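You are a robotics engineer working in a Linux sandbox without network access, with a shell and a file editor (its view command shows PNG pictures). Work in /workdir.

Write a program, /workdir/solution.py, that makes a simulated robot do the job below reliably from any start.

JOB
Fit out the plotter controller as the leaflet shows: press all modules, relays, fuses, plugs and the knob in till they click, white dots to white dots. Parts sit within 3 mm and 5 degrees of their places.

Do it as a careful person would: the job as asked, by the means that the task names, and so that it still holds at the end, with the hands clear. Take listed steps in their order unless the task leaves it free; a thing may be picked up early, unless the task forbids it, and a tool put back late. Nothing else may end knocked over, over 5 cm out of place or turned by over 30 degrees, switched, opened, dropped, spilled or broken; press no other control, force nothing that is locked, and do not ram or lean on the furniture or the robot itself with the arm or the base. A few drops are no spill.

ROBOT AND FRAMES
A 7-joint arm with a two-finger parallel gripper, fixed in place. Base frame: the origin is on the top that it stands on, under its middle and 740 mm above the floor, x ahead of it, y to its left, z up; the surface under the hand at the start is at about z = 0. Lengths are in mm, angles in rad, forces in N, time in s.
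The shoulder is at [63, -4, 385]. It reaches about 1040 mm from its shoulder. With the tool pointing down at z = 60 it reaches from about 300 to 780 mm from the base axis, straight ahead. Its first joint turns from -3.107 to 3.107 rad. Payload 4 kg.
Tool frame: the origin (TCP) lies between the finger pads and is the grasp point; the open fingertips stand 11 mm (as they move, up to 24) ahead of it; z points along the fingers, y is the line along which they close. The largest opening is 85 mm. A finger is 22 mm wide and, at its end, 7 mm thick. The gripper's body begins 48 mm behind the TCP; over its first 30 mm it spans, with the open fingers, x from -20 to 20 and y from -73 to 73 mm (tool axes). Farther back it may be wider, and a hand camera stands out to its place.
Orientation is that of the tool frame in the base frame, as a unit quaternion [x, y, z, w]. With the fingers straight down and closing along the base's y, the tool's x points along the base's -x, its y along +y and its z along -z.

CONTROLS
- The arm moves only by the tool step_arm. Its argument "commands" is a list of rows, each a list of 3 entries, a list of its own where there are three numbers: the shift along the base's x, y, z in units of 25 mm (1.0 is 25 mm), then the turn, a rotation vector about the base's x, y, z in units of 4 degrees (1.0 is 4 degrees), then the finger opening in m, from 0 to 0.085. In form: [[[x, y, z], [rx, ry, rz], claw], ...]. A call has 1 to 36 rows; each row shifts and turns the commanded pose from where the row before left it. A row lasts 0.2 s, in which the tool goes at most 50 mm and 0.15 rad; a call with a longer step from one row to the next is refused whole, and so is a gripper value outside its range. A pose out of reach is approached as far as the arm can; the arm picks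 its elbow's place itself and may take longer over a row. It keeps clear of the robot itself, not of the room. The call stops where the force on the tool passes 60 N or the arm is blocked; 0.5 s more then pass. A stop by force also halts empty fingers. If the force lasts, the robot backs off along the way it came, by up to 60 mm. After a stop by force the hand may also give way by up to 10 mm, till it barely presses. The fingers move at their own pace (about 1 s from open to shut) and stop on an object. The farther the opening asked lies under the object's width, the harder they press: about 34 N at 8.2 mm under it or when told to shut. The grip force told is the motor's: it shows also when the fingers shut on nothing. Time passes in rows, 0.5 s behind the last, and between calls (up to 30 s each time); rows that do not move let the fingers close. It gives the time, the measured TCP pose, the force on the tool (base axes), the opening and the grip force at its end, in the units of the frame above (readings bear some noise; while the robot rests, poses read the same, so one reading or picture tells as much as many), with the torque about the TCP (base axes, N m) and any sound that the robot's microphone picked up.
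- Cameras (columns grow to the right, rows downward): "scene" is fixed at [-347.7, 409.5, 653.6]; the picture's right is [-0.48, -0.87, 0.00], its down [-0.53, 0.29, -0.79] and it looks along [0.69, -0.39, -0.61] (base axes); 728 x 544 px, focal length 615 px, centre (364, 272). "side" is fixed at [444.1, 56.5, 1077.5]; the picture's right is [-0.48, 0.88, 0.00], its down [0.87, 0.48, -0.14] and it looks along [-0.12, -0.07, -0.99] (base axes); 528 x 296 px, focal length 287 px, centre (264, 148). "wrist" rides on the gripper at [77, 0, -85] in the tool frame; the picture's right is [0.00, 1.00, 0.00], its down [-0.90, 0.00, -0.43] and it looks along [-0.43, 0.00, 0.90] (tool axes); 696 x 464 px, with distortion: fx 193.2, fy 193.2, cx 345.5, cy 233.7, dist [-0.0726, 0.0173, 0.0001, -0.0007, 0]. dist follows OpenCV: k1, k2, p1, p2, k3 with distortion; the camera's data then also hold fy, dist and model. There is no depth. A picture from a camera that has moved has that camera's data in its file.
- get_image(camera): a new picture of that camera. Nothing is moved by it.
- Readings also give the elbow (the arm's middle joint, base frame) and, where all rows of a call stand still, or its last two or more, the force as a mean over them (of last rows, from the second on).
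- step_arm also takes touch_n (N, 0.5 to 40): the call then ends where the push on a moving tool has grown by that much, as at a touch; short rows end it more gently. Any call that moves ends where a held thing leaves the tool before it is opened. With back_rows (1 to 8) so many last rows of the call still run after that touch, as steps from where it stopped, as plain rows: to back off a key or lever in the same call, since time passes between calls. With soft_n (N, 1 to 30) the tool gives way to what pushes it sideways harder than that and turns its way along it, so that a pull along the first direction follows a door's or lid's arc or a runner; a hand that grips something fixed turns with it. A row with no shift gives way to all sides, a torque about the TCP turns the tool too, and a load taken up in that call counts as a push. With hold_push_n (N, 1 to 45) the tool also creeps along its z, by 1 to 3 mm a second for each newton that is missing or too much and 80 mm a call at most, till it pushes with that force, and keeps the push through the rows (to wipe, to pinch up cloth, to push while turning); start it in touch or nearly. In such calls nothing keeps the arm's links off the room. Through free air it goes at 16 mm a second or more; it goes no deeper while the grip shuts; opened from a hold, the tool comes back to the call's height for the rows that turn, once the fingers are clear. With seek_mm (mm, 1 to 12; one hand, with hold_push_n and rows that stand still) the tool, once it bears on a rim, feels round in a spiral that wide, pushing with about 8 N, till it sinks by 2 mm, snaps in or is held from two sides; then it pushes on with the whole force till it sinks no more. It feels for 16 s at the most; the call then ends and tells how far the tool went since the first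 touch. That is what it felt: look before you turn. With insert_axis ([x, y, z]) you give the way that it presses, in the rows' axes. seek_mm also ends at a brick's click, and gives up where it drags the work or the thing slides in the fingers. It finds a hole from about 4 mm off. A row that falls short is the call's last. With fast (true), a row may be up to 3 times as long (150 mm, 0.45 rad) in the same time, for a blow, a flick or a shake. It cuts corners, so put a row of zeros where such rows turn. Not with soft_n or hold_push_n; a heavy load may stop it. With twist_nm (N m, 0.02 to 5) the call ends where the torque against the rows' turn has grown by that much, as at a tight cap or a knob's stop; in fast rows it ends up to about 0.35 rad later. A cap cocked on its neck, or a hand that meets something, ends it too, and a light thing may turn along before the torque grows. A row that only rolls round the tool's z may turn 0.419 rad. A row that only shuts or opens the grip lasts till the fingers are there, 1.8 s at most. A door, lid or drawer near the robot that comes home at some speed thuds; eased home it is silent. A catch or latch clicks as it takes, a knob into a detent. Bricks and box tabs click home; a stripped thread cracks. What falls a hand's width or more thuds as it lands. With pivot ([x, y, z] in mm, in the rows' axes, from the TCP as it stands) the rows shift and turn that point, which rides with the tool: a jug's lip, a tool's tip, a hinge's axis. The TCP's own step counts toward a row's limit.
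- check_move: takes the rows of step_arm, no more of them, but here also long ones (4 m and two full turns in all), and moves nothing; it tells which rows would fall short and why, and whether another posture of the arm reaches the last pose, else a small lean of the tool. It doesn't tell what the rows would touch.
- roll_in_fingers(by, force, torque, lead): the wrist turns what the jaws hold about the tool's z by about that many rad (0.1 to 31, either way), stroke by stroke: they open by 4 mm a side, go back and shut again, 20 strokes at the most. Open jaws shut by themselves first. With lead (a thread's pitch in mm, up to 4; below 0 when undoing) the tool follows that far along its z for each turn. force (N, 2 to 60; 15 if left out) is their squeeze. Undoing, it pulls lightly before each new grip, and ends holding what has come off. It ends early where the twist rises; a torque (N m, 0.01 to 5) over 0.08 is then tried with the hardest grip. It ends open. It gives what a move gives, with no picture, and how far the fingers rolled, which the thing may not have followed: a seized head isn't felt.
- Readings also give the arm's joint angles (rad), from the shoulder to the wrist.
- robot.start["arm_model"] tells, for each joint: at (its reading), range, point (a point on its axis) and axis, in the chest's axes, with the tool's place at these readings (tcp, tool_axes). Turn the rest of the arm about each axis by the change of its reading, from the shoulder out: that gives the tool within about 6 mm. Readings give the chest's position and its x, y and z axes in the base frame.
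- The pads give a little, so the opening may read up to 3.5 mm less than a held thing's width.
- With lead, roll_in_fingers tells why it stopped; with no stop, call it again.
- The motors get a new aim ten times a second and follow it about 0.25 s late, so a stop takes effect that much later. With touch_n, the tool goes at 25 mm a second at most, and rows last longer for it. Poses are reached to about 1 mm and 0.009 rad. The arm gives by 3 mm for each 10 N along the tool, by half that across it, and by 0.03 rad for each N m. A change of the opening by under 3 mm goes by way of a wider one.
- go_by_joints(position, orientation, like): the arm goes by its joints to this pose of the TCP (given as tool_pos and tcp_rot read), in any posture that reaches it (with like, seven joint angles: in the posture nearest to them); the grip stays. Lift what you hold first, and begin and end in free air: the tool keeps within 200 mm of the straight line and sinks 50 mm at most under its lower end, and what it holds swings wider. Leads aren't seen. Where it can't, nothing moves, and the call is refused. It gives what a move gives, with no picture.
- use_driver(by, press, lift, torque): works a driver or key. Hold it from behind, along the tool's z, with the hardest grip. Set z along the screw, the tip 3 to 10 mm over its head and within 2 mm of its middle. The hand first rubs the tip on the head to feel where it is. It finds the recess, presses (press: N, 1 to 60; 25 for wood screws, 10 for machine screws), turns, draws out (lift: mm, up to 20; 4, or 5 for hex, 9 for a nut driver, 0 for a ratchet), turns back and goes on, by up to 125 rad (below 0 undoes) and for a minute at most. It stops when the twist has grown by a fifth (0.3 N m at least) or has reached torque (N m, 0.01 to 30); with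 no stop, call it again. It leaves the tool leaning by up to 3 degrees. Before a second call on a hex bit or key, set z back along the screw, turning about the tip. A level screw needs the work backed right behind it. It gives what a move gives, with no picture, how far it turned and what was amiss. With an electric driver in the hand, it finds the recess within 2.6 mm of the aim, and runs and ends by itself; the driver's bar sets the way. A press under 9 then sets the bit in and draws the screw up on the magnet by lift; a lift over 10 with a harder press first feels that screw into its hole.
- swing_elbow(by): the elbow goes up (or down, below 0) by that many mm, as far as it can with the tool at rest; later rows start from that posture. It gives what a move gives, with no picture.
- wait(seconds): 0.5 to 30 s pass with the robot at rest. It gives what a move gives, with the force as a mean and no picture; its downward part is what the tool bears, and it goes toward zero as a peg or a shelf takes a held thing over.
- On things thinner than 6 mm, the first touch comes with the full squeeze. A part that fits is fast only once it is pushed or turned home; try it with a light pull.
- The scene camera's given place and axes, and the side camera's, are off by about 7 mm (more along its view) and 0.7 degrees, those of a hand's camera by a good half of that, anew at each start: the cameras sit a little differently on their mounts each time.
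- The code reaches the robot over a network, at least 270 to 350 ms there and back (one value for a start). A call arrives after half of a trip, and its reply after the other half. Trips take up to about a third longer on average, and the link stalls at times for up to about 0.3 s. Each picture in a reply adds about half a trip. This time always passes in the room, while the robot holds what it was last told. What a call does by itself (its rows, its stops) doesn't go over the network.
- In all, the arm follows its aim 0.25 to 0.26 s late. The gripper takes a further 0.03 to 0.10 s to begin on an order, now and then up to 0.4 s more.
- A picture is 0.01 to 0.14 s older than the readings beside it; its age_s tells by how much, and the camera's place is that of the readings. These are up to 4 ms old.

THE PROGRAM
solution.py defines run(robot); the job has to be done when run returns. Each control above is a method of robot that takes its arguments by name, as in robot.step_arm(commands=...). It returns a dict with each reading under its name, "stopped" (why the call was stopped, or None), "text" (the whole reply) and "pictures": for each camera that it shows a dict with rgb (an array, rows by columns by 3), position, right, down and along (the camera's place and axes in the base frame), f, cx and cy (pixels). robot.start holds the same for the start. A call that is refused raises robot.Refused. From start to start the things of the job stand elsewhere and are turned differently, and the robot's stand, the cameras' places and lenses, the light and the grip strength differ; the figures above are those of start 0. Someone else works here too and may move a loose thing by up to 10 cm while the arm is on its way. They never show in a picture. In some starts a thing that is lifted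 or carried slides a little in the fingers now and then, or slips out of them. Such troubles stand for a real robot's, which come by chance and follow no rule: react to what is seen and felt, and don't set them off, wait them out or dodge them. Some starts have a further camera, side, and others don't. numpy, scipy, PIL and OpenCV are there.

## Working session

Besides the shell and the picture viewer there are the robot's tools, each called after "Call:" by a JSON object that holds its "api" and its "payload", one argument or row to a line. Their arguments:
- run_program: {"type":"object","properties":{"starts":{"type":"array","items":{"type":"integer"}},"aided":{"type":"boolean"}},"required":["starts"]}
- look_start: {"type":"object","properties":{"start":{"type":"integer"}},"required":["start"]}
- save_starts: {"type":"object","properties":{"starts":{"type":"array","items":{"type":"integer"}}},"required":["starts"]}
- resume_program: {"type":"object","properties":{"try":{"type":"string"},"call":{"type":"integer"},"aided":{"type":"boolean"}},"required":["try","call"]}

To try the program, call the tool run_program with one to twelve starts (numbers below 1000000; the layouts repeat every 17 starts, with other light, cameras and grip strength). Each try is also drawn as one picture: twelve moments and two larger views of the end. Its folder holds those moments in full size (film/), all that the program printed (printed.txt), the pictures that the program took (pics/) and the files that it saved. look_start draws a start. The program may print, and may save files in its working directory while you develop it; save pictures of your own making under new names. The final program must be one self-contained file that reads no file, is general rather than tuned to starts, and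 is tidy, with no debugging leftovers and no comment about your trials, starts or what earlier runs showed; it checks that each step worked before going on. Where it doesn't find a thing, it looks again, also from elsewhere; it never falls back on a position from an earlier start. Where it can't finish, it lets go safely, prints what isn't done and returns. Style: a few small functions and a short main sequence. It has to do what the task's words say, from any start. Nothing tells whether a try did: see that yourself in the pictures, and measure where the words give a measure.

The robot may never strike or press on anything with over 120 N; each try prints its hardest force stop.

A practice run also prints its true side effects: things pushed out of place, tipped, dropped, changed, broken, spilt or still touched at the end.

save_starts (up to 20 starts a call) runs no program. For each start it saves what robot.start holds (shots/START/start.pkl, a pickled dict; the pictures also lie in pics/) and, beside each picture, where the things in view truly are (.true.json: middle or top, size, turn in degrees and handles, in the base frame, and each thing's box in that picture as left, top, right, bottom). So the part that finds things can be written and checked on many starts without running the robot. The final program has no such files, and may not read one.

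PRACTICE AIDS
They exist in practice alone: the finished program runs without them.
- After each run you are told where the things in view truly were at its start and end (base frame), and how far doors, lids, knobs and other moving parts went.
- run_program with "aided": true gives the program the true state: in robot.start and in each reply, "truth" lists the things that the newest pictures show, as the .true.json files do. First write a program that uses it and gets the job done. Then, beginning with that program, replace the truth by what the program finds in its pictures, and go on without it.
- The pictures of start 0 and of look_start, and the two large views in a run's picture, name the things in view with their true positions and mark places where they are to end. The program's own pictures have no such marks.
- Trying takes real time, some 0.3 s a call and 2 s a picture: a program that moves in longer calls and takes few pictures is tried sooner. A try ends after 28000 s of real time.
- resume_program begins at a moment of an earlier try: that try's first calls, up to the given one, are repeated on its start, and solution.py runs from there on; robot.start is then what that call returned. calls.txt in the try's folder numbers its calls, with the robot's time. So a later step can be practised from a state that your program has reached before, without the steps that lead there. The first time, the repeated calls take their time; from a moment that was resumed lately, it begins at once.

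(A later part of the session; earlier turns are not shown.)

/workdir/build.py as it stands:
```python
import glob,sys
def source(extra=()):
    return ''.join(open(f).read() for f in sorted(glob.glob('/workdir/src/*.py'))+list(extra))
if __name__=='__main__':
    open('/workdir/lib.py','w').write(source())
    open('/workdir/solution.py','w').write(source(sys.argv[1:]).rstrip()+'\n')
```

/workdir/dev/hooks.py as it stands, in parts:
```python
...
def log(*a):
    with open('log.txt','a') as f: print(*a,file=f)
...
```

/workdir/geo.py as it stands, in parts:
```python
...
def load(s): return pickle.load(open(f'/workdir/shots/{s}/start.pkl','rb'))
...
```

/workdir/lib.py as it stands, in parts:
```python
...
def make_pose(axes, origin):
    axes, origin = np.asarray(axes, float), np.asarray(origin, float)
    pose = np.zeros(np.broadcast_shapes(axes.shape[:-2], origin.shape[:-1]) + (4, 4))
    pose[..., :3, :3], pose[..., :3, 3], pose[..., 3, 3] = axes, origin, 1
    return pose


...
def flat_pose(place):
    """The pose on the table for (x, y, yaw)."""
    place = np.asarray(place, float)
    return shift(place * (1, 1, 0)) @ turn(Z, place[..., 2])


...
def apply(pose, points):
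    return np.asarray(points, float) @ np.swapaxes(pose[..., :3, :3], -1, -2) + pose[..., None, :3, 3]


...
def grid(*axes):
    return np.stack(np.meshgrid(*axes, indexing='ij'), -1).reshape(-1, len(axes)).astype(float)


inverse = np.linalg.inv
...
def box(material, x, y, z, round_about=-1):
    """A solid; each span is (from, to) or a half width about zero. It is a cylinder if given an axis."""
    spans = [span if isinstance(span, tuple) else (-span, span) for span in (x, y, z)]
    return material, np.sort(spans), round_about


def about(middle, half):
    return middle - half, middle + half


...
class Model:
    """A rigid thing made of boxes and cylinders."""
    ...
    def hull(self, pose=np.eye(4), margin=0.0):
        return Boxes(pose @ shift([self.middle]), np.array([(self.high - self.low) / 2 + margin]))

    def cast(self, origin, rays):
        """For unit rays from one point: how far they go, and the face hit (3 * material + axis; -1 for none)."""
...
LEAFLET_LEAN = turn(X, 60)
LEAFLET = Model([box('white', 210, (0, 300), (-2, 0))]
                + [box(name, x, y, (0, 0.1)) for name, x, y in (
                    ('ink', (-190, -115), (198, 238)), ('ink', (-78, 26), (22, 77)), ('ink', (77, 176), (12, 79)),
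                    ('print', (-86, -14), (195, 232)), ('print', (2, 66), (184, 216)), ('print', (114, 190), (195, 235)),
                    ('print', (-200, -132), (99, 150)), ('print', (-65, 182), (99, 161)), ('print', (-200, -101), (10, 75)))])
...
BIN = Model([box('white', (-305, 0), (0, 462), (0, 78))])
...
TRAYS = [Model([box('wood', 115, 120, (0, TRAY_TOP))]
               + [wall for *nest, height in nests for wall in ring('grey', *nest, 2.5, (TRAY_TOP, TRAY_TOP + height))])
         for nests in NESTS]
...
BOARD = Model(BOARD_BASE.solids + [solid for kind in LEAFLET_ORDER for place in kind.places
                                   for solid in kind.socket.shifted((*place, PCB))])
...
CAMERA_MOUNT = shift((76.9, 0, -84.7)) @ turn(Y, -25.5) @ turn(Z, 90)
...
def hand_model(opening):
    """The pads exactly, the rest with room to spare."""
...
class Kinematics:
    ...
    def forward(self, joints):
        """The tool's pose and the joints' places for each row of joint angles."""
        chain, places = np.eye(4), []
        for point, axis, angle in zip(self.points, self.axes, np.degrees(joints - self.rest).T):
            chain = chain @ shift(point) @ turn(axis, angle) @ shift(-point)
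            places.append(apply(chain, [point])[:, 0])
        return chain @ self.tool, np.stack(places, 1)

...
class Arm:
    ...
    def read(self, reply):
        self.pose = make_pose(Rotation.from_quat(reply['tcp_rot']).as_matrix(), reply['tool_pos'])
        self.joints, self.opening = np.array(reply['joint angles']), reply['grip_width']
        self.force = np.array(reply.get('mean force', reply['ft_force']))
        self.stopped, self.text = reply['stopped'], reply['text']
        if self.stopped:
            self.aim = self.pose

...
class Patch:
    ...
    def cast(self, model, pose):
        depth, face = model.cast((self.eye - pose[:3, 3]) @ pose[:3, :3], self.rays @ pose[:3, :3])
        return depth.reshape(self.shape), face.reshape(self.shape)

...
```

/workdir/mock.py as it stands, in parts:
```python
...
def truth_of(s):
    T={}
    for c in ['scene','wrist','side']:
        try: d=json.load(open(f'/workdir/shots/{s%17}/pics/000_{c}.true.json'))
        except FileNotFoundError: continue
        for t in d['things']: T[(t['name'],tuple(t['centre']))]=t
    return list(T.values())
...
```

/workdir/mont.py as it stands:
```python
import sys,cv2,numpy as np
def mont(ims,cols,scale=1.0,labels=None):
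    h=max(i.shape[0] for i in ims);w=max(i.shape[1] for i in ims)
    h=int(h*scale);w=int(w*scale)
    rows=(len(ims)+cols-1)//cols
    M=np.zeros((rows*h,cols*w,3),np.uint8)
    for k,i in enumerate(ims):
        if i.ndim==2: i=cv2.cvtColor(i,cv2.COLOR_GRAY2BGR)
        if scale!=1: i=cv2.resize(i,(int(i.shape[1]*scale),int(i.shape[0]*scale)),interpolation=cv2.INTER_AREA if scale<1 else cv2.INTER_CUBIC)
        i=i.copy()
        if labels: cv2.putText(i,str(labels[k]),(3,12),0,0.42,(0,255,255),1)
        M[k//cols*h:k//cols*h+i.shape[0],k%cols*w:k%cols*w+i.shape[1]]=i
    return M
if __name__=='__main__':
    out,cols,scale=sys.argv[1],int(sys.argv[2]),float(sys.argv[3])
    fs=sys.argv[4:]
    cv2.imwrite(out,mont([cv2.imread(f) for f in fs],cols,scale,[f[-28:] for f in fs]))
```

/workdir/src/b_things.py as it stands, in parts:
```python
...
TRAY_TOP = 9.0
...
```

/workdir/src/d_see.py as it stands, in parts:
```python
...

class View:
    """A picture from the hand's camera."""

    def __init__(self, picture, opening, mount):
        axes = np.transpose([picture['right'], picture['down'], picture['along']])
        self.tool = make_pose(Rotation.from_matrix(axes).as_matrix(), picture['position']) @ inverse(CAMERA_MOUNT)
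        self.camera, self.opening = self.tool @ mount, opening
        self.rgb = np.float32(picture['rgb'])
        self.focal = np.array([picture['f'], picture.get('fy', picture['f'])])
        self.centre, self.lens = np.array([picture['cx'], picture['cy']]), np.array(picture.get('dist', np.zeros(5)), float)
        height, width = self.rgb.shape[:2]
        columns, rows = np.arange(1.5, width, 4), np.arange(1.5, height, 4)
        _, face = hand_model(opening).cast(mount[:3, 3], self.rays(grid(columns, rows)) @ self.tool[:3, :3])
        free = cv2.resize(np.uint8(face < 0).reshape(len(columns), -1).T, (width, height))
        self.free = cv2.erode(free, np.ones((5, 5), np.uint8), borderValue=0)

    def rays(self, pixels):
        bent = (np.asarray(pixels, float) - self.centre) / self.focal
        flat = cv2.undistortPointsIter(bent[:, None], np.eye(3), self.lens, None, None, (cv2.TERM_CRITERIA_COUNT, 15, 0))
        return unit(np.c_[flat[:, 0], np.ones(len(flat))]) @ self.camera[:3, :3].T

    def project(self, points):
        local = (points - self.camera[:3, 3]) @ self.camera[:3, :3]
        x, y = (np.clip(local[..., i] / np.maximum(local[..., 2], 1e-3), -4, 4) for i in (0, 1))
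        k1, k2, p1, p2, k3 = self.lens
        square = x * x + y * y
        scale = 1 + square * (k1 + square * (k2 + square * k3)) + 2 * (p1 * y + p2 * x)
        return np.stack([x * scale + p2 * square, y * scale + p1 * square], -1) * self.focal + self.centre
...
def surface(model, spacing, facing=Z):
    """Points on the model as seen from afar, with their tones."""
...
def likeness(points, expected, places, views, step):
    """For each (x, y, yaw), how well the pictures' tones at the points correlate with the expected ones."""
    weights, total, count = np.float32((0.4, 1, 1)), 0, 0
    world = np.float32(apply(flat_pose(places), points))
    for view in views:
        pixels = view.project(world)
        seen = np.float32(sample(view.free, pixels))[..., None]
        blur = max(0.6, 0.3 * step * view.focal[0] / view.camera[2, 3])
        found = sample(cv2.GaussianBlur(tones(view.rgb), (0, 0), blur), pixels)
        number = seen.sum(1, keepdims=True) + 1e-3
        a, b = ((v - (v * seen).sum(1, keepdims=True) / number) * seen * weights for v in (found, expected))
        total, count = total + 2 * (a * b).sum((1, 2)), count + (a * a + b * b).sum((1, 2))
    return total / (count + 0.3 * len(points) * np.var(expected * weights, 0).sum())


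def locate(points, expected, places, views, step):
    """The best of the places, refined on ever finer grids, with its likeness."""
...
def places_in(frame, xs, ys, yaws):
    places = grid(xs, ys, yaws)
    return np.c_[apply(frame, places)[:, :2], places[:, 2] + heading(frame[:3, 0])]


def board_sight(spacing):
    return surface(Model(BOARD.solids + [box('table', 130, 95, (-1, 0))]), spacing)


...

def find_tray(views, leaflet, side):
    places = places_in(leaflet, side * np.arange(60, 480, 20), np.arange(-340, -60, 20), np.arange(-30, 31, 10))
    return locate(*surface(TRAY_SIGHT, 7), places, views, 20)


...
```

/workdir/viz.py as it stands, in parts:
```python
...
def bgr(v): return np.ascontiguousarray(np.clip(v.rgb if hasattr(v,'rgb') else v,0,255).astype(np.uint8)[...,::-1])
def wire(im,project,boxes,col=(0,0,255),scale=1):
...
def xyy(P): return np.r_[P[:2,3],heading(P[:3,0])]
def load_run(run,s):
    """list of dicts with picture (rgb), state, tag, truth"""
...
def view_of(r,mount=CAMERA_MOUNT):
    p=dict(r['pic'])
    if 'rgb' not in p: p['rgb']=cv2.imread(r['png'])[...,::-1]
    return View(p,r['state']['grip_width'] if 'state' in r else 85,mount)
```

Call:
{"api": "run_program", "payload": {
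  "starts": [0,1,2,5,7,8,11,12,13],
  "aided": true
}}

```text
start 0: the program ran to its end; ended at 302 s after 120 calls; force stops 0; side effects: none; picture: runs/011_start0/film.png
truly, at the start (base frame, mm): controller main board middle [378.0, 95.0, 21.0], turned -45.0 degrees; purple driver module middle [285.0, 339.0, 11.0], turned -96.0 degrees; purple driver module middle [327.0, 254.0, 20.0], turned 57.0 degrees; purple driver module middle [309.0, -55.0, 11.0], turned -1.0 degrees; purple driver module middle [403.0, 233.0, 11.0], turned 6.0 degrees; green motor plug middle [254.0, -12.0, 11.0], turned -122.0 degrees; green motor plug middle [470.0, -83.0, 20.0], turned 125.0 degrees; green motor plug middle [444.0, -25.0, 6.0], turned -118.0 degrees; green motor plug middle [426.0, -147.0, 20.0], turned -123.0 degrees; orange power plug middle [423.0, -203.0, 8.0], turned -145.0 degrees; red blade fuse middle [562.0, -2.0, 13.0], turned 57.0 degrees; yellow blade fuse middle [585.0, -83.0, 12.0], turned 17.0 degrees; blue relay middle [689.0, 39.0, 11.0], turned 132.0 degrees; blue relay middle [684.0, -179.0, 11.0], turned 168.0 degrees; red processor module middle [207.0, 154.0, 18.0], turned 77.0 degrees; grey display module middle [54.0, 307.0, 13.0], turned 3.0 degrees
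truly, at the end (base frame, mm): controller main board middle [378.0, 95.0, 21.0], turned -45.0 degrees; purple driver module middle [285.0, 339.0, 11.0], turned -96.0 degrees; purple driver module middle [309.0, -55.0, 11.0], turned -1.0 degrees; green motor plug middle [254.0, -12.0, 11.0], turned -122.0 degrees; green motor plug middle [470.0, -83.0, 20.0], turned 125.0 degrees; green motor plug middle [444.0, -25.0, 6.0], turned -118.0 degrees; red blade fuse middle [562.0, -2.0, 13.0], turned 57.0 degrees; yellow blade fuse middle [585.0, -83.0, 12.0], turned 17.0 degrees; blue relay middle [689.0, 39.0, 11.0], turned 132.0 degrees; blue relay middle [684.0, -179.0, 11.0], turned 168.0 degrees; red processor module middle [207.0, 154.0, 18.0], turned 77.0 degrees; grey display module middle [54.0, 307.0, 13.0], turned 3.0 degrees; black menu knob middle [131.0, 241.0, 17.0], turned -63.0 degrees; plotter controller parts board middle [173.0, 258.0, 6.0], turned -45.0 degrees; orange t-shirt middle [-29.0, 452.0, 45.0], its own corners (two of the hem, then the upper outer ends) [[33.0, 529.0, 8.0], [-22.0, 436.0, 6.0], [-66.0, 604.0, 16.0], [64.0, 463.0, 5.0]], the middle of its top edge [-129.0, 401.0, 9.0], 13% lying open; white laundry basket middle [28.0, 544.0, 43.0], turned -45.0 degrees

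start 1: the program ran to its end; ended at 261 s after 115 calls; force stops 0; side effects: none; picture: runs/011_start1/film.png
truly, at the start (base frame, mm): controller main board middle [350.0, -335.0, 21.0], turned 180.0 degrees; purple driver module middle [586.0, -218.0, 20.0], turned 180.0 degrees; purple driver module middle [247.0, -458.0, 11.0], turned -79.0 degrees; purple driver module middle [617.0, -388.0, 20.0], turned -140.0 degrees; purple driver module middle [573.0, -161.0, 11.0], turned 31.0 degrees; green motor plug middle [-106.0, -328.0, 11.0], turned 117.0 degrees; green motor plug middle [80.0, -406.0, 20.0], turned -37.0 degrees; green motor plug middle [202.0, -351.0, 6.0], turned 73.0 degrees; green motor plug middle [77.0, -586.0, 11.0], turned 119.0 degrees; orange power plug middle [508.0, -293.0, 20.0], turned 105.0 degrees; red blade fuse middle [350.0, -169.0, 3.0], turned -44.0 degrees; yellow blade fuse middle [293.0, -231.0, 3.0], turned 34.0 degrees; blue relay middle [-5.0, -270.0, 20.0], turned 113.0 degrees; blue relay middle [245.0, -191.0, 11.0], turned 32.0 degrees; red processor module middle [662.0, -430.0, 18.0], turned -150.0 degrees; grey display module middle [611.0, -262.0, 17.0], turned 12.0 degrees
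truly, at the end (base frame, mm): controller main board middle [350.0, -335.0, 21.0], turned 180.0 degrees; purple driver module middle [586.0, -218.0, 20.0], turned 180.0 degrees; purple driver module middle [247.0, -458.0, 11.0], turned -79.0 degrees; purple driver module middle [617.0, -388.0, 20.0], turned -140.0 degrees; purple driver module middle [573.0, -161.0, 11.0], turned 31.0 degrees; green motor plug middle [-106.0, -328.0, 11.0], turned 117.0 degrees; green motor plug middle [80.0, -406.0, 20.0], turned -37.0 degrees; green motor plug middle [202.0, -351.0, 6.0], turned 73.0 degrees; green motor plug middle [77.0, -586.0, 11.0], turned 119.0 degrees; orange power plug middle [508.0, -293.0, 20.0], turned 105.0 degrees; red blade fuse middle [350.0, -169.0, 3.0], turned -44.0 degrees; yellow blade fuse middle [293.0, -231.0, 3.0], turned 34.0 degrees; blue relay middle [-5.0, -270.0, 20.0], turned 113.0 degrees; blue relay middle [245.0, -191.0, 11.0], turned 32.0 degrees; red processor module middle [662.0, -430.0, 18.0], turned -150.0 degrees; grey display module middle [611.0, -262.0, 17.0], turned 12.0 degrees

start 2: the program ran to its end; ended at 266 s after 112 calls; force stops 0; side effects: none; picture: runs/011_start2/film.png
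truly, at the start (base frame, mm): controller main board middle [335.0, 400.0, 21.0], turned -90.0 degrees; purple driver module middle [414.0, 676.0, 20.0], turned 31.0 degrees; purple driver module middle [158.0, 479.0, 11.0], turned 178.0 degrees; purple driver module middle [222.0, 549.0, 20.0], turned -74.0 degrees; purple driver module middle [171.0, 688.0, 11.0], turned -138.0 degrees; green motor plug middle [147.0, 398.0, 11.0], turned -104.0 degrees; green motor plug middle [216.0, 407.0, 11.0], turned -32.0 degrees; green motor plug middle [498.0, 27.0, 11.0], turned 166.0 degrees; green motor plug middle [330.0, 195.0, 20.0], turned -153.0 degrees; orange power plug middle [268.0, 116.0, 20.0], turned -133.0 degrees; red blade fuse middle [381.0, 264.0, 6.0], turned -153.0 degrees; yellow blade fuse middle [355.0, 76.0, 12.0], turned 178.0 degrees; blue relay middle [159.0, 240.0, 8.0], turned -87.0 degrees; blue relay middle [362.0, 12.0, 11.0], turned -124.0 degrees; red processor module middle [246.0, 716.0, 18.0], turned 116.0 degrees; grey display module middle [181.0, 552.0, 12.0], turned -98.0 degrees
truly, at the end (base frame, mm): controller main board middle [335.0, 400.0, 21.0], turned -90.0 degrees; purple driver module middle [414.0, 676.0, 20.0], turned 31.0 degrees; purple driver module middle [158.0, 479.0, 11.0], turned 178.0 degrees; purple driver module middle [222.0, 549.0, 20.0], turned -74.0 degrees; purple driver module middle [171.0, 688.0, 11.0], turned -138.0 degrees; green motor plug middle [147.0, 398.0, 11.0], turned -104.0 degrees; green motor plug middle [216.0, 407.0, 11.0], turned -32.0 degrees; green motor plug middle [498.0, 27.0, 11.0], turned 166.0 degrees; green motor plug middle [330.0, 195.0, 20.0], turned -153.0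 degrees; orange power plug middle [268.0, 116.0, 20.0], turned -133.0 degrees; red blade fuse middle [381.0, 264.0, 6.0], turned -153.0 degrees; yellow blade fuse middle [355.0, 76.0, 12.0], turned 178.0 degrees; blue relay middle [159.0, 240.0, 8.0], turned -87.0 degrees; blue relay middle [362.0, 12.0, 11.0], turned -124.0 degrees; red processor module middle [246.0, 716.0, 18.0], turned 116.0 degrees; grey display module middle [181.0, 552.0, 12.0], turned -98.0 degrees

start 5: the program ran to its end; ended at 273 s after 115 calls; force stops 0; side effects: none; picture: runs/011_start5/film.png
truly, at the start (base frame, mm): controller main board middle [391.0, -94.0, 21.0], turned -136.0 degrees; purple driver module middle [324.0, 140.0, 11.0], turned 151.0 degrees; purple driver module middle [613.0, -35.0, 11.0], turned -69.0 degrees; purple driver module middle [480.0, 206.0, 20.0], turned -114.0 degrees; purple driver module middle [397.0, 134.0, 20.0], turned 170.0 degrees; green motor plug middle [212.0, -274.0, 20.0], turned -173.0 degrees; green motor plug middle [54.0, -296.0, 20.0], turned 64.0 degrees; green motor plug middle [267.0, -150.0, 6.0], turned 129.0 degrees; green motor plug middle [234.0, -476.0, 11.0], turned 140.0 degrees; orange power plug middle [220.0, -400.0, 11.0], turned 61.0 degrees; red blade fuse middle [192.0, -305.0, 12.0], turned -118.0 degrees; yellow blade fuse middle [187.0, -93.0, 3.0], turned 41.0 degrees; blue relay middle [78.0, -365.0, 10.0], turned -176.0 degrees; blue relay middle [261.0, -68.0, 11.0], turned -159.0 degrees; red processor module middle [692.0, -73.0, 9.0], turned 68.0 degrees; grey display module middle [658.0, 143.0, 17.0], turned 35.0 degrees
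truly, at the end (base frame, mm): controller main board middle [391.0, -94.0, 21.0], turned -136.0 degrees; purple driver module middle [324.0, 140.0, 11.0], turned 151.0 degrees; purple driver module middle [613.0, -35.0, 11.0], turned -69.0 degrees; purple driver module middle [480.0, 206.0, 20.0], turned -114.0 degrees; purple driver module middle [397.0, 134.0, 20.0], turned 170.0 degrees; green motor plug middle [212.0, -274.0, 20.0], turned -173.0 degrees; green motor plug middle [54.0, -296.0, 20.0], turned 64.0 degrees; green motor plug middle [267.0, -150.0, 6.0], turned 129.0 degrees; green motor plug middle [234.0, -476.0, 11.0], turned 140.0 degrees; orange power plug middle [220.0, -400.0, 11.0], turned 61.0 degrees; red blade fuse middle [192.0, -305.0, 12.0], turned -118.0 degrees; yellow blade fuse middle [187.0, -93.0, 3.0], turned 41.0 degrees; blue relay middle [78.0, -365.0, 10.0], turned -176.0 degrees; blue relay middle [261.0, -68.0, 11.0], turned -159.0 degrees; red processor module middle [692.0, -73.0, 9.0], turned 68.0 degrees; grey display module middle [658.0, 143.0, 17.0], turned 35.0 degrees

start 7: the program ran to its end; ended at 253 s after 108 calls; force stops 0; side effects: none; picture: runs/011_start7/film.png
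truly, at the start (base frame, mm): controller main board middle [370.0, 200.0, 21.0], turned -94.0 degrees; purple driver module middle [228.0, 575.0, 20.0], turned 148.0 degrees; purple driver module middle [333.0, 534.0, 20.0], turned 6.0 degrees; purple driver module middle [178.0, 303.0, 11.0], turned -42.0 degrees; purple driver module middle [155.0, 215.0, 11.0], turned 102.0 degrees; green motor plug middle [572.0, -85.0, 11.0], turned -148.0 degrees; green motor plug middle [524.0, -203.0, 11.0], turned -71.0 degrees; green motor plug middle [346.0, -139.0, 20.0], turned -25.0 degrees; green motor plug middle [261.0, -57.0, 20.0], turned 145.0 degrees; orange power plug middle [423.0, -51.0, 20.0], turned -150.0 degrees; red blade fuse middle [230.0, -129.0, 12.0], turned 73.0 degrees; yellow blade fuse middle [357.0, -230.0, 3.0], turned 26.0 degrees; blue relay middle [270.0, -251.0, 11.0], turned -150.0 degrees; blue relay middle [345.0, -91.0, 20.0], turned 157.0 degrees; red processor module middle [169.0, 359.0, 14.0], turned -167.0 degrees; grey display module middle [418.0, 509.0, 17.0], turned -27.0 degrees
truly, at the end (base frame, mm): controller main board middle [370.0, 200.0, 21.0], turned -94.0 degrees; purple driver module middle [228.0, 575.0, 20.0], turned 148.0 degrees; purple driver module middle [333.0, 534.0, 20.0], turned 6.0 degrees; purple driver module middle [178.0, 303.0, 11.0], turned -42.0 degrees; purple driver module middle [155.0, 215.0, 11.0], turned 102.0 degrees; green motor plug middle [524.0, -203.0, 11.0], turned -71.0 degrees; green motor plug middle [346.0, -139.0, 20.0], turned -25.0 degrees; green motor plug middle [261.0, -57.0, 20.0], turned 145.0 degrees; orange power plug middle [423.0, -51.0, 20.0], turned -150.0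 degrees; red blade fuse middle [230.0, -129.0, 12.0], turned 73.0 degrees; yellow blade fuse middle [357.0, -230.0, 3.0], turned 26.0 degrees; blue relay middle [270.0, -251.0, 11.0], turned -150.0 degrees; blue relay middle [345.0, -91.0, 20.0], turned 157.0 degrees; red processor module middle [169.0, 359.0, 14.0], turned -167.0 degrees; grey display module middle [418.0, 509.0, 17.0], turned -27.0 degrees; black menu knob middle [242.0, 306.0, 8.0], turned -56.0 degrees

start 8: the program ran to its end; ended at 288 s after 127 calls; force stops 0; side effects: none; picture: runs/011_start8/film.png
truly, at the start (base frame, mm): controller main board middle [295.0, 333.0, 21.0], turned -1.0 degrees; purple driver module middle [39.0, 319.0, 20.0], turned 166.0 degrees; purple driver module middle [13.0, 476.0, 8.0], turned 5.0 degrees; purple driver module middle [53.0, 419.0, 20.0], turned 12.0 degrees; purple driver module middle [-90.0, 273.0, 11.0], turned -162.0 degrees; green motor plug middle [456.0, 233.0, 20.0], turned -35.0 degrees; green motor plug middle [641.0, 316.0, 20.0], turned 171.0 degrees; green motor plug middle [667.0, 468.0, 11.0], turned -64.0 degrees; green motor plug middle [739.0, 284.0, 11.0], turned 110.0 degrees; orange power plug middle [573.0, 240.0, 20.0], turned -80.0 degrees; red blade fuse middle [614.0, 213.0, 12.0], turned -164.0 degrees; yellow blade fuse middle [414.0, 129.0, 3.0], turned 146.0 degrees; blue relay middle [519.0, 319.0, 20.0], turned -47.0 degrees; blue relay middle [444.0, 185.0, 11.0], turned 67.0 degrees; red processor module middle [201.0, 444.0, 9.0], turned 3.0 degrees; grey display module middle [308.0, 185.0, 8.0], turned -116.0 degrees
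truly, at the end (base frame, mm): controller main board middle [295.0, 333.0, 21.0], turned -1.0 degrees; purple driver module middle [39.0, 319.0, 20.0], turned 166.0 degrees; purple driver module middle [13.0, 476.0, 8.0], turned 5.0 degrees; purple driver module middle [53.0, 419.0, 20.0], turned 12.0 degrees; purple driver module middle [-90.0, 273.0, 11.0], turned -162.0 degrees; green motor plug middle [456.0, 233.0, 20.0], turned -35.0 degrees; green motor plug middle [641.0, 316.0, 20.0], turned 171.0 degrees; green motor plug middle [667.0, 468.0, 11.0], turned -64.0 degrees; green motor plug middle [739.0, 284.0, 11.0], turned 110.0 degrees; red blade fuse middle [614.0, 213.0, 12.0], turned -164.0 degrees; blue relay middle [519.0, 319.0, 20.0], turned -47.0 degrees; blue relay middle [444.0, 185.0, 11.0], turned 67.0 degrees; red processor module middle [201.0, 444.0, 9.0], turned 3.0 degrees; grey display module middle [308.0, 185.0, 8.0], turned -116.0 degrees; black menu knob middle [-47.0, 354.0, 17.0], turned 166.0 degrees; plotter controller parts board middle [40.0, 305.0, 6.0], turned 0.0 degrees

start 11: the program crashed; ended at 24 s after 11 calls; force stops 0; side effects: none; picture: runs/011_start11/film.png
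truly, at the start (base frame, mm): controller main board middle [330.0, 211.0, 21.0], turned 6.0 degrees; purple driver module middle [403.0, 517.0, 20.0], turned 77.0 degrees; purple driver module middle [298.0, 462.0, 20.0], turned 130.0 degrees; purple driver module middle [476.0, 354.0, 11.0], turned 159.0 degrees; purple driver module middle [237.0, 494.0, 20.0], turned -108.0 degrees; green motor plug middle [354.0, -204.0, 6.0], turned -94.0 degrees; green motor plug middle [246.0, -171.0, 20.0], turned -111.0 degrees; green motor plug middle [171.0, -4.0, 11.0], turned 83.0 degrees; green motor plug middle [271.0, -107.0, 20.0], turned -164.0 degrees; orange power plug middle [331.0, -88.0, 20.0], turned 165.0 degrees; red blade fuse middle [412.0, -195.0, 3.0], turned 168.0 degrees; yellow blade fuse middle [206.0, -237.0, 3.0], turned -177.0 degrees; blue relay middle [138.0, 261.0, 11.0], turned 3.0 degrees; blue relay middle [283.0, -192.0, 10.0], turned -9.0 degrees; red processor module middle [20.0, 442.0, 9.0], turned 119.0 degrees; grey display module middle [334.0, 402.0, 17.0], turned 151.0 degrees
truly, at the end (base frame, mm): controller main board middle [330.0, 211.0, 21.0], turned 6.0 degrees; purple driver module middle [403.0, 517.0, 20.0], turned 77.0 degrees; purple driver module middle [298.0, 462.0, 20.0], turned 130.0 degrees; purple driver module middle [476.0, 354.0, 11.0], turned 159.0 degrees; purple driver module middle [237.0, 494.0, 20.0], turned -108.0 degrees; green motor plug middle [354.0, -204.0, 6.0], turned -94.0 degrees; green motor plug middle [246.0, -171.0, 20.0], turned -111.0 degrees; green motor plug middle [171.0, -4.0, 11.0], turned 83.0 degrees; green motor plug middle [271.0, -107.0, 20.0], turned -164.0 degrees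; orange power plug middle [331.0, -88.0, 20.0], turned 165.0 degrees; red blade fuse middle [412.0, -195.0, 3.0], turned 168.0 degrees; yellow blade fuse middle [206.0, -237.0, 3.0], turned -177.0 degrees; blue relay middle [138.0, 261.0, 11.0], turned 3.0 degrees; blue relay middle [283.0, -192.0, 10.0], turned -9.0 degrees; red processor module middle [20.0, 442.0, 9.0], turned 119.0 degrees; grey display module middle [334.0, 402.0, 17.0], turned 151.0 degrees
Traceback (most recent call last):
  File "solution.py", line 825, in run
    W.append(bench.look_at(apply(bench.board,[(*p,PCB)])[0],140,30,W))
             ~~~~~~~~~~~~~^^^^^^^^^^^^^^^^^^^^^^^^^^^^^^^^^^^^^^^^^^^
  File "solution.py", line 764, in look_at
    raise Setback('no place to look from')
<run_path>.Setback: no place to look from

start 12: the program ran to its end; ended at 301 s after 127 calls; force stops 0; side effects: none; picture: runs/011_start12/film.png
truly, at the start (base frame, mm): controller main board middle [458.0, -228.0, 21.0], turned -101.0 degrees; purple driver module middle [852.0, -233.0, 8.0], turned -98.0 degrees; purple driver module middle [769.0, -292.0, 20.0], turned 83.0 degrees; purple driver module middle [609.0, -368.0, 20.0], turned 174.0 degrees; purple driver module middle [568.0, -393.0, 11.0], turned -88.0 degrees; green motor plug middle [327.0, -291.0, 11.0], turned 15.0 degrees; green motor plug middle [62.0, -259.0, 11.0], turned -57.0 degrees; green motor plug middle [101.0, -217.0, 20.0], turned -106.0 degrees; green motor plug middle [197.0, -410.0, 11.0], turned 3.0 degrees; orange power plug middle [383.0, -396.0, 11.0], turned -103.0 degrees; red blade fuse middle [321.0, -236.0, 3.0], turned 175.0 degrees; yellow blade fuse middle [176.0, -480.0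, 3.0], turned 128.0 degrees; blue relay middle [273.0, -410.0, 10.0], turned 163.0 degrees; blue relay middle [247.0, -389.0, 11.0], turned -87.0 degrees; red processor module middle [734.0, -480.0, 9.0], turned -174.0 degrees; grey display module middle [718.0, -171.0, 17.0], turned 124.0 degrees
truly, at the end (base frame, mm): controller main board middle [458.0, -228.0, 21.0], turned -101.0 degrees; purple driver module middle [852.0, -233.0, 8.0], turned -98.0 degrees; purple driver module middle [769.0, -292.0, 20.0], turned 83.0 degrees; purple driver module middle [609.0, -368.0, 20.0], turned 174.0 degrees; purple driver module middle [568.0, -393.0, 11.0], turned -88.0 degrees; green motor plug middle [327.0, -291.0, 11.0], turned 15.0 degrees; green motor plug middle [62.0, -259.0, 11.0], turned -57.0 degrees; green motor plug middle [101.0, -217.0, 20.0], turned -106.0 degrees; green motor plug middle [197.0, -410.0, 11.0], turned 3.0 degrees; orange power plug middle [383.0, -396.0, 11.0], turned -103.0 degrees; red blade fuse middle [321.0, -236.0, 3.0], turned 175.0 degrees; yellow blade fuse middle [176.0, -480.0, 3.0], turned 128.0 degrees; blue relay middle [273.0, -410.0, 10.0], turned 163.0 degrees; blue relay middle [247.0, -389.0, 11.0], turned -87.0 degrees; red processor module middle [734.0, -480.0, 9.0], turned -174.0 degrees; grey display module middle [718.0, -171.0, 17.0], turned 124.0 degrees

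start 13: the program ran to its end; ended at 267 s after 121 calls; force stops 0; side effects: none; picture: runs/011_start13/film.png
truly, at the start (base frame, mm): controller main board middle [348.0, 458.0, 21.0], turned -89.0 degrees; purple driver module middle [91.0, 600.0, 11.0], turned -137.0 degrees; purple driver module middle [546.0, 758.0, 11.0], turned 133.0 degrees; purple driver module middle [170.0, 780.0, 11.0], turned -83.0 degrees; purple driver module middle [348.0, 625.0, 20.0], turned -152.0 degrees; green motor plug middle [360.0, 44.0, 11.0], turned 117.0 degrees; green motor plug middle [511.0, 142.0, 11.0], turned 15.0 degrees; green motor plug middle [218.0, 316.0, 11.0], turned -27.0 degrees; green motor plug middle [219.0, 192.0, 20.0], turned 75.0 degrees; red blade fuse middle [338.0, 281.0, 12.0], turned 18.0 degrees; yellow blade fuse middle [249.0, 246.0, 13.0], turned 76.0 degrees; blue relay middle [230.0, 536.0, 11.0], turned -20.0 degrees; blue relay middle [169.0, 524.0, 11.0], turned 90.0 degrees; red processor module middle [229.0, 623.0, 18.0], turned 62.0 degrees; grey display module middle [296.0, 637.0, 17.0], turned 26.0 degrees; black menu knob middle [201.0, 702.0, 17.0], turned -49.0 degrees
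truly, at the end (base frame, mm): controller main board middle [348.0, 458.0, 21.0], turned -89.0 degrees; purple driver module middle [91.0, 600.0, 11.0], turned -137.0 degrees; purple driver module middle [546.0, 758.0, 11.0], turned 133.0 degrees; purple driver module middle [170.0, 780.0, 11.0], turned -83.0 degrees; purple driver module middle [348.0, 625.0, 20.0], turned -152.0 degrees; green motor plug middle [360.0, 44.0, 11.0], turned 117.0 degrees; green motor plug middle [511.0, 142.0, 11.0], turned 15.0 degrees; green motor plug middle [218.0, 316.0, 11.0], turned -27.0 degrees; green motor plug middle [219.0, 192.0, 20.0], turned 75.0 degrees; red blade fuse middle [345.0, 226.0, 12.0], turned 17.0 degrees; yellow blade fuse middle [249.0, 246.0, 13.0], turned 76.0 degrees; blue relay middle [230.0, 536.0, 11.0], turned -20.0 degrees; blue relay middle [169.0, 524.0, 11.0], turned 90.0 degrees; red processor module middle [229.0, 623.0, 18.0], turned 62.0 degrees; grey display module middle [296.0, 637.0, 17.0], turned 26.0 degrees; black menu knob middle [201.0, 702.0, 17.0], turned -49.0 degrees
```

```bash
cd /workdir; grep -v '^    #' runs/011*/log.txt; grep -c REFUSED runs/011*/log.txt | tr '\n' ' '
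```

```text
runs/011_start0/log.txt:cal [378.29  95.42 -45.  ] [ 1.27  4.8  -0.72  0.43 -0.34  0.18] 81
runs/011_start1/log.txt:cal [ 349.89 -335.06  179.95] [-0.11  0.15 -0.58  0.51 -0.5   0.29] 85
runs/011_start12/log.txt:cal [ 458.17 -228.75 -100.63] [-0.79 -1.32  1.4   0.31 -0.46  0.96] 61
runs/011_start13/log.txt:cal [348.19 457.77 -89.42] [ 0.53  4.83  4.36 -0.29 -0.42  0.14] 73
runs/011_start2/log.txt:cal [335.07 400.23 -89.99] [ 1.    2.72  3.77 -0.28 -0.47  0.39] 65
runs/011_start5/log.txt:cal [ 390.9   -93.39 -135.53] [ 3.16 -0.36 -1.17  0.1   0.28 -0.34] 65
runs/011_start7/log.txt:cal [369.96 199.63 -93.84] [-0.63 -0.82  1.26  0.59 -0.67 -0.15] 68
runs/011_start8/log.txt:cal [295.38 332.19  -0.6 ] [ 0.7  -2.82 -1.82 -0.23  0.04  0.25] 77
runs/011_start0/log.txt:0 runs/011_start1/log.txt:0 runs/011_start11/log.txt:0 runs/011_start12/log.txt:0 runs/011_start13/log.txt:2 runs/011_start2/log.txt:0 runs/011_start5/log.txt:0 runs/011_start7/log.txt:0 runs/011_start8/log.txt:2 
```

```bash
cd /workdir && grep -h -B1 REFUSED runs/011*/log.txt | cut -c1-420; cat > t1.py <<'EOF'
from ba import *
ims=[]
for s in (0,1,2,5,7,8,11,12,13):
    B,T,F,(L,N)=pickle.load(open(f'runs/011_start{s}/room.pkl','rb'));I=inverse(L)
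    print(s,'B',xyy(I@B).round(),'T',xyy(I@T[0]).round(),xyy(I@T[1]).round(),'N',xyy(I@N).round())
    if s==11:
        for r in load_run(11,s)[:5]:
            v=view_of(r);ims.append(wire(bgr(v),v.project,BOARD.hull(B)+LEAFLET.hull(L@LEAFLET_LEAN)+TRAYS[0].hull(T[0])+TRAYS[0].hull(T[1])+BIN.hull(N)))
cv2.imwrite('tmp/a.png',mont(ims,3,.6))
EOF
python3 t1.py
```

```text
    #32 shot 14 survey
    #33 go_by_joints REFUSED it found no way there; nothing moved {'position': array([156.64, 215.71, 197.19]), 'like': array([ 1.51,  0.38,  0.  ,  2.34, -2.69, -0.68, -2.6 ]), 'orientation': array([ 0.34,  0.93, -0.06,  0.16])}
    #34 go_by_joints REFUSED it found no way there; nothing moved {'position': array([167.97, 231.96, 197.19]), 'like': array([ 1.54,  0.36,  0.  ,  2.39, -2.52, -0.59, -2.44]), 'orientation': array([ 0.17,  0.97, -0.03,  0.17])}
--
    #6 shot 2 room
    #7 go_by_joints REFUSED it found no way there; nothing moved {'position': array([ 68.45, 341.52, 358.46]), 'like': array([ 1.54,  0.14,  0.  ,  1.87, -0.  ,  1.13,  0.55]), 'orientation': array([ 0.5 ,  0.87, -0.  ,  0.  ])}
    #8 go_by_joints REFUSED it found no way there; nothing moved {'position': array([ 61.77, 358.69, 358.46]), 'like': array([ 1.56,  0.17,  0.  ,  1.83, -0.  ,  1.14,  0.88]), 'orientation': array([ 0.34,  0.94, -0.  ,  0.  ])}
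0 B [  -2. -148.   -0.] T [-261. -176.   -0.] [ 256. -177.   -0.] N [-420. -318.    0.]
1 B [  -3. -147.   -1.] T [-266. -152.   -4.] [ 268. -197.   -7.] N [-422. -310.    0.]
2 B [   2. -141.   -4.] T [-262. -163.   -2.] [ 260. -183.   -2.] N [-423. -287.   -1.]
5 B [ -60. -138.   -2.] T [-311. -176.   -0.] [ 211. -173.   -0.] N [-472. -318.    0.]
7 B [ -20. -117.   -5.] T [-281. -182.    0.] [ 242. -183.    0.] N [-433. -335.    1.]
8 B [  -6. -151.   -1.] T [-260. -179.   -0.] [ 264. -190.    4.] N [-417. -310.    1.]
11 B [ 62. -42.  18.] T [ -25. -194.   34.] [ 435. -116.   17.] N [-585. -440.   13.]
12 B [ -10. -199.   80.] T [-261. -177.    1.] [ 262. -170.    1.] N [-416. -311.    2.]
13 B [  23. -112.    0.] T [-237. -151.   -1.] [ 288. -154.    1.] N [-386. -301.    2.]
```

View /workdir/tmp/a.png

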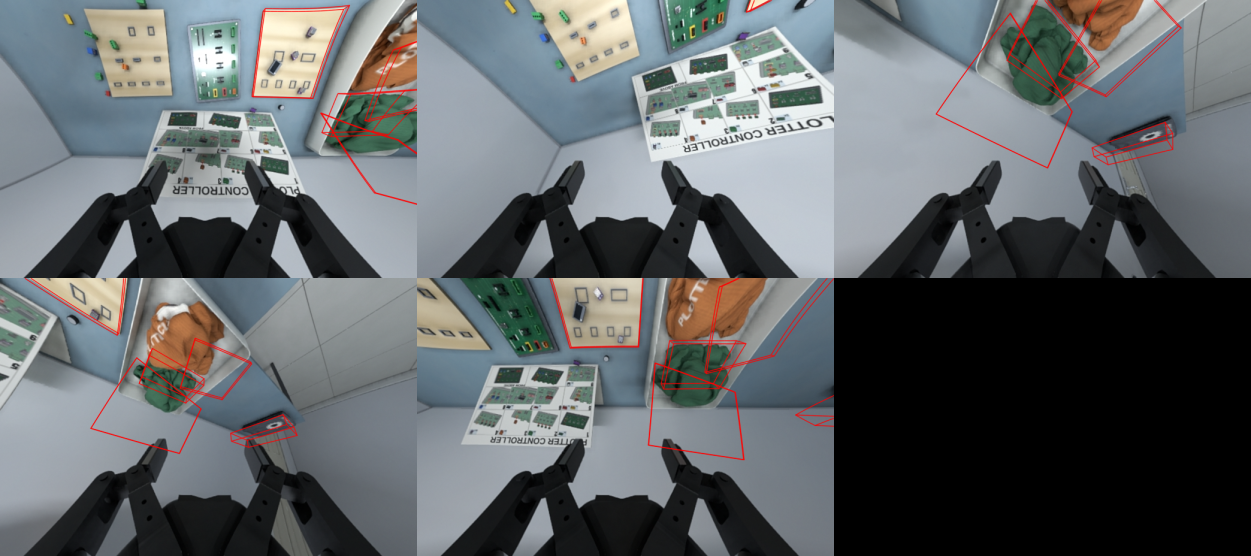

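```bash
cd /workdir && python3 - <<'EOF'
s=open('src/d_see.py').read()
a=s.index('class View:');b=s.index('    def rays(')
s=s[:a]+'''class View:
    """A picture; for the hand's camera, also give the fingers' opening and the camera's true mount."""

    def __init__(self, picture, opening=None, mount=CAMERA_MOUNT):
        axes = np.transpose([picture['right'], picture['down'], picture['along']])
        self.tool = make_pose(Rotation.from_matrix(axes).as_matrix(), picture['position']) @ inverse(CAMERA_MOUNT)
        self.camera, self.rgb = self.tool @ mount, np.float32(picture['rgb'])
        self.focal = np.array([picture['f'], picture.get('fy', picture['f'])])
        self.centre, self.lens = np.array([picture['cx'], picture['cy']]), np.array(picture.get('dist', np.zeros(5)), float)
        self.free = np.pad(np.ones(self.rgb[4:, 4:, 0].shape, np.uint8), 2)
        if opening is not None:
            self.mask(hand_model(opening), self.tool)

    def mask(self, model, pose):
        height, width = self.free.shape
        rays = self.rays(grid(np.arange(1.5, height, 4), np.arange(1.5, width, 4))[:, ::-1])
        _, face = model.cast((self.camera - pose)[:3, 3] @ pose[:3, :3], rays @ pose[:3, :3])
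        self.free &= cv2.erode(cv2.resize(np.uint8(face < 0).reshape(height // 4, -1), (width, height)), np.ones((5, 5)))

'''+s[b:]
a=s.index('def board_sight');b=s.index('def find_tray')
s=s[:a]+'''def find_workplace(views):
    """The middle between the two trays, with y toward the leaflet."""
    points, expected = surface(WORKPLACE, 24)
    return locate(points, expected, grid(range(150, 660, 30), range(-600, 601, 30), range(0, 360, 10)), views, 30)


def find_board(views, near):
    places = places_in(near, range(-140, 141, 20), range(-140, 141, 20), range(0, 360, 12))
    return locate(*surface(Model(BOARD.solids + [box('table', 130, 95, (-1, 0))]), 7), places, views, 20)


def find_leaflet(views, workplace):
    points, expected = surface(LEAFLET, 14)
    places = places_in(workplace, range(-160, 161, 20), range(60, 321, 20), range(-16, 17, 8))
    return locate(apply(LEAFLET_LEAN, points), expected, places, views, 20)


'''+s[b:]
s=s.replace("blur = max(0.6, 0.3 * step * view.focal[0] / view.camera[2, 3])","blur = max(0.6, 0.3 * step * view.focal[0] / view.camera[2, 3])")
open('src/d_see.py','w').write(s)
s=open('src/b_things.py').read()
s=s.replace("NESTS = ","""WORKPLACE = Model([box('wood', about(x, 115), 120, (0, TRAY_TOP)) for x in (-262, 262)]
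                  + [box('pcb', 85, about(15, 75), (0, 20)), box('table', (-410, 480), (-260, 170), (-1, 0))]
                  + [box('white', 190, about(180 + z * 0.58, 20), about(z, 1)) for z in (35, 100, 165, 230)])
NESTS = """)
open('src/b_things.py','w').write(s)
EOF
cat > t1.py <<'EOF'
from ba import *
import mock
for s in list(range(19))+[34]:
    st=geo.load(s);b=[t for t in mock.truth_of(s) if 'main board' in t['name']][0];B=flat_pose([*b['centre'][:2],b['yaw']]);t=time.time()
    W,sc=find_workplace([View(st['pictures']['scene']),View(st['pictures']['wrist'],85)]);print(s,xyy(inverse(W)@B).round(),round(float(sc),2),round(time.time()-t),end=' | ')
EOF
cat > t2.py <<'EOF'
from ba import *
import re
K=Kinematics(geo.load(8));o=[]
for f in glob.glob('runs/011*/log.txt')+glob.glob('runs/00[789]*/log.txt'):
    prev=None
    for l in open(f):
        m=re.search(r"'like': array\(\[(.*?)\]",l) or re.search(r" q \[(.*?)\]",l)
        if not m: continue
        q=np.array(m[1].replace(',',' ').split(),float);pl=K.forward(q[None])[1][0]
        d=[np.linalg.norm(np.linspace(pl[a],pl[b],20)[:,:2]-(-52,172),axis=1).min() for a,b in((1,3),(3,5),(5,6))]
        o.append((round(min(d)),np.round(d).tolist(),'REF' in l,f[14:16],q[:3].tolist()))
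print()
for k in sorted(o)[:16]: print(k)
EOF
python3 build.py; export OMP_NUM_THREADS=1 OPENBLAS_NUM_THREADS=1; python3 t1.py; python3 t2.py
```

```text
0 [-5.  3. -3.] 0.58 7 | 1 [ 7. 15.  2.] 0.56 7 | 2 [ 6. 18. -1.] 0.62 7 | 3 [26. 41. -2.] 0.55 6 | 4 [-14. 130. 100.] 0.45 7 | 5 [ 7. 23. -2.] 0.56 6 | 6 [-8. 11. -2.] 0.58 7 | 7 [31. 27. -2.] 0.5 7 | 8 [14. 33. -0.] 0.61 7 | 9 [ 9. 22. -0.] 0.51 6 | 10 [ -11.   39. -180.] 0.65 6 | 11 [-18.  18.  96.] 0.52 6 | 12 [ -7. -16.  79.] 0.56 7 | 13 [-10.   9.  -4.] 0.59 8 | 14 [-18.   5.  -1.] 0.56 6 | 15 [ 1. -2. -2.] 0.63 6 | 16 [ 0. 29.  0.] 0.65 7 | 17 [12. 19.  4.] 0.58 8 | 18 [ 1.  7. -0.] 0.65 6 | 34 [19. -2.  2.] 0.57 7 | 
(98, [98.0, 207.0, 321.0], False, '8/', [1.68, 1.05, 0.0])
(98, [98.0, 220.0, 320.0], False, '8/', [1.68, 1.13, -0.0])
(100, [100.0, 230.0, 432.0], False, '13', [1.67, 1.18, 0.01])
(100, [100.0, 249.0, 434.0], False, '13', [1.67, 1.35, 0.0])
(104, [104.0, 218.0, 267.0], False, '8/', [1.65, 1.09, -0.48])
(105, [105.0, 142.0, 142.0], False, '2/', [1.64, 0.97, 0.01])
(106, [106.0, 155.0, 151.0], False, '8/', [1.64, 1.02, -0.5])
(109, [109.0, 126.0, 264.0], False, '8/', [1.62, 0.61, 0.03])
(109, [109.0, 258.0, 493.0], False, '13', [1.62, 1.36, 0.03])
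(109, [109.0, 262.0, 496.0], False, '13', [1.62, 1.42, 0.03])
(110, [110.0, 197.0, 213.0], False, '7/', [1.61, 0.94, 0.0])
(111, [111.0, 236.0, 490.0], False, '13', [1.61, 1.15, 0.07])
(112, [112.0, 181.0, 181.0], False, '2/', [1.6, 0.94, 0.02])
(116, [116.0, 195.0, 422.0], False, '13', [1.58, 0.9, -0.04])
(117, [117.0, 197.0, 487.0], False, '11', [1.57, 0.9, 0.04])
(117, [155.0, 117.0, 218.0], True, '8/', [1.56, 0.17, 0.0])
```

```bash
cd /workdir
grep -h -B3 -A2 REFUSED runs/011_start8/log.txt runs/011_start13/log.txt | grep -v shot | cut -c1-170; grep -n "def \|^class " src/d_see.py src/e_fit.py src/g_bench.py | cut -c1-110
```

```text
    #5 go_b t10/13 dq 0.05 q [ 0.92  0.29 -0.05  1.68  0.02  1.17  1.12]  -> [295.1, 334.3, 358.2] F [0.3, 0.8, 0.8] w 85.2 0.1
    #7 go_by_joints REFUSED it found no way there; nothing moved {'position': array([ 68.45, 341.52, 358.46]), 'like': array([ 1.54,  0.14,  0.  ,  1.87, -0.  ,  1.13,  0
    #8 go_by_joints REFUSED it found no way there; nothing moved {'position': array([ 61.77, 358.69, 358.46]), 'like': array([ 1.56,  0.17,  0.  ,  1.83, -0.  ,  1.14,  0
    #9 go_b t17/29 dq 0.05 q [ 1.14  0.14 -0.05  2.02 -0.41  0.92  1.49]  -> [98.8, 363.9, 337.4] F [0.2, 0.3, 0.1] w 85.2 0.0
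--
    #31 go_b t71/118 dq 0.01 q [ 0.75  0.58 -0.01  1.9  -2.66 -0.81 -2.17]  -> [420.8, 199.4, 197.6] F [-1.1, 0.0, 0.0] w 85.0 0.1
    #33 go_by_joints REFUSED it found no way there; nothing moved {'position': array([156.64, 215.71, 197.19]), 'like': array([ 1.51,  0.38,  0.  ,  2.34, -2.69, -0.68, -
    #34 go_by_joints REFUSED it found no way there; nothing moved {'position': array([167.97, 231.96, 197.19]), 'like': array([ 1.54,  0.36,  0.  ,  2.39, -2.52, -0.59, -
    #35 go_b t75/124 dq 0.02 q [ 1.48  0.54 -0.02  2.12 -2.7  -0.74 -2.56]  -> [171.1, 291.4, 177.1] F [-0.1, -0.1, 0.2] w 85.0 0.2
src/d_see.py:4:def tones(rgb):
src/d_see.py:9:def sample(image, pixels):
src/d_see.py:17:class View:
src/d_see.py:20:    def __init__(self, picture, opening=None, mount=CAMERA_MOUNT):
src/d_see.py:30:    def mask(self, model, pose):
src/d_see.py:36:    def rays(self, pixels):
src/d_see.py:41:    def project(self, points):
src/d_see.py:49:    def shows(self, points):
src/d_see.py:55:def surface(model, spacing, facing=Z):
src/d_see.py:66:def likeness(points, expected, places, views, step):
src/d_see.py:81:def locate(points, expected, places, views, step):
src/d_see.py:92:def places_in(frame, xs, ys, yaws):
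src/d_see.py:97:def find_workplace(views):
src/d_see.py:103:def find_board(views, near):
src/d_see.py:108:def find_leaflet(views, workplace):
src/d_see.py:114:def find_tray(views, leaflet, side):
src/d_see.py:119:def find_bin(views, leaflet):
src/e_fit.py:10:def blurred(image, sigma):
src/e_fit.py:14:def spread(image, known, sigma):
src/e_fit.py:21:def plausible(seen, own):
src/e_fit.py:31:class Patch:
src/e_fit.py:34:    def __init__(self, view, middle, radius, spacing):
src/e_fit.py:45:    def cast(self, model, pose):
src/e_fit.py:49:    def draw(self, model, pose, blur):
src/e_fit.py:62:    def compare(self, model, pose, blur):
src/e_fit.py:78:def refine(model, pose, patches, freedom, blurs):
src/e_fit.py:90:def sight_marks(view, board, reach):
src/e_fit.py:107:def fit_marks(views, board, mount, calibrate=False):
src/e_fit.py:109:    def changed(step):
src/e_fit.py:112:    def errors(step):
src/g_bench.py:5:class Bench:
src/g_bench.py:8:    def __init__(self, arm):
src/g_bench.py:13:    def obstacles(self, without=None):
src/g_bench.py:24:    def look_at(self, target, distance, slant, earlier=()):
src/g_bench.py:51:    def find_furniture(self):
```

```bash
cd /workdir && ls runs/011_start8/film | head -20 | tr '\n' ' '; python3 - <<'EOF'
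import cv2,glob
from mont import mont
fs=sorted(glob.glob('runs/011_start8/film/*'))[:1]+sorted(glob.glob('runs/011_start13/film/*'))[3:4]+['shots/13/pics/000_scene.png']
cv2.imwrite('tmp/a.png',mont([cv2.resize(cv2.imread(f),(460,340)) for f in fs],3))
EOF
```

```text
00_0s.png 01_21s.png 02_47s.png 03_60s.png 04_79s.png 05_104s.png 06_126s.png 07_155s.png 08_190s.png 09_214s.png 10_251s.png 11_288s.png 
```

View /workdir/tmp/a.png

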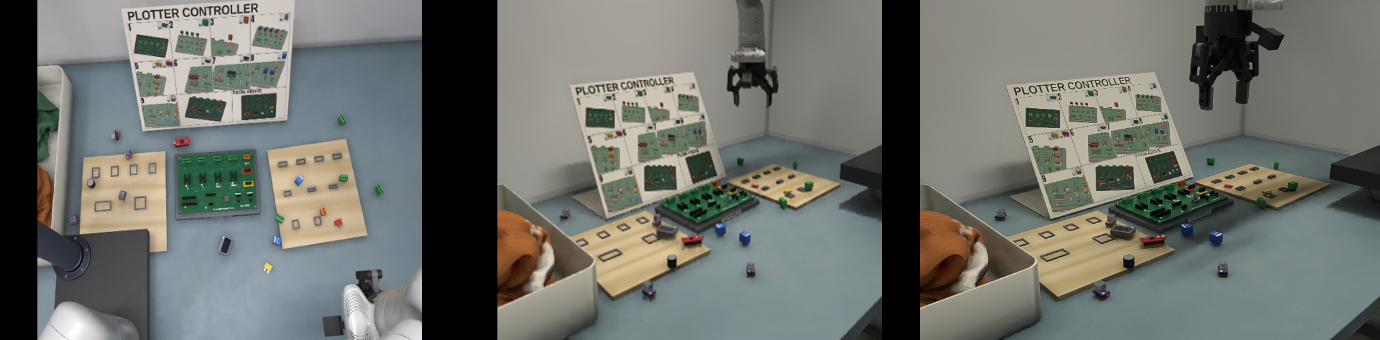

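```bash
cd /workdir && cat > t2.py <<'EOF'
from ba import *
import re
K=Kinematics(geo.load(8));A={True:[],False:[]}
for f in glob.glob('runs/011*/log.txt')+glob.glob('runs/00[789]*/log.txt'):
    for l in open(f):
        m=re.search(r"'like': array\(\[(.*?)\]",l) or re.search(r" q \[(.*?)\]",l)
        if not m: continue
        q=np.array(m[1].replace(',',' ').split(),float);P,pl=K.forward(q[None]);pl=np.r_[pl[0],P[:,:3,3]]
        p=np.concatenate([np.linspace(pl[a],pl[b],30) for a,b in((1,3),(3,5),(5,7))]);d=np.linalg.norm(p[:,:2]-(-52,172),axis=1)
        A['REF' in l].append([d[(p[:,2]>z)&(p[:,2]<z+50)].min(initial=999) for z in range(200,850,50)])
print(np.arange(200,850,50));print(np.sort(A[False],0)[:2].round());print(np.round(A[True]))
EOF
python3 t2.py
```

```text
[200 250 300 350 400 450 500 550 600 650 700 750 800]
[[131. 132. 129. 129. 100.  98. 100. 112. 109. 110. 118. 170. 181.]
 [143. 150. 142. 133. 106.  98. 105. 118. 126. 132. 136. 172. 186.]]
[[999. 999. 999. 207. 202. 195. 191. 186. 180. 165. 120. 120. 164.]
 [999. 999. 999. 206. 200. 192. 187. 179. 174. 167. 117. 117. 999.]
 [204. 194. 186. 179. 173. 168. 154. 143. 134. 129. 127. 127. 999.]
 [213. 199. 185. 173. 161. 151. 139. 130. 124. 121. 121. 123. 999.]]
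```

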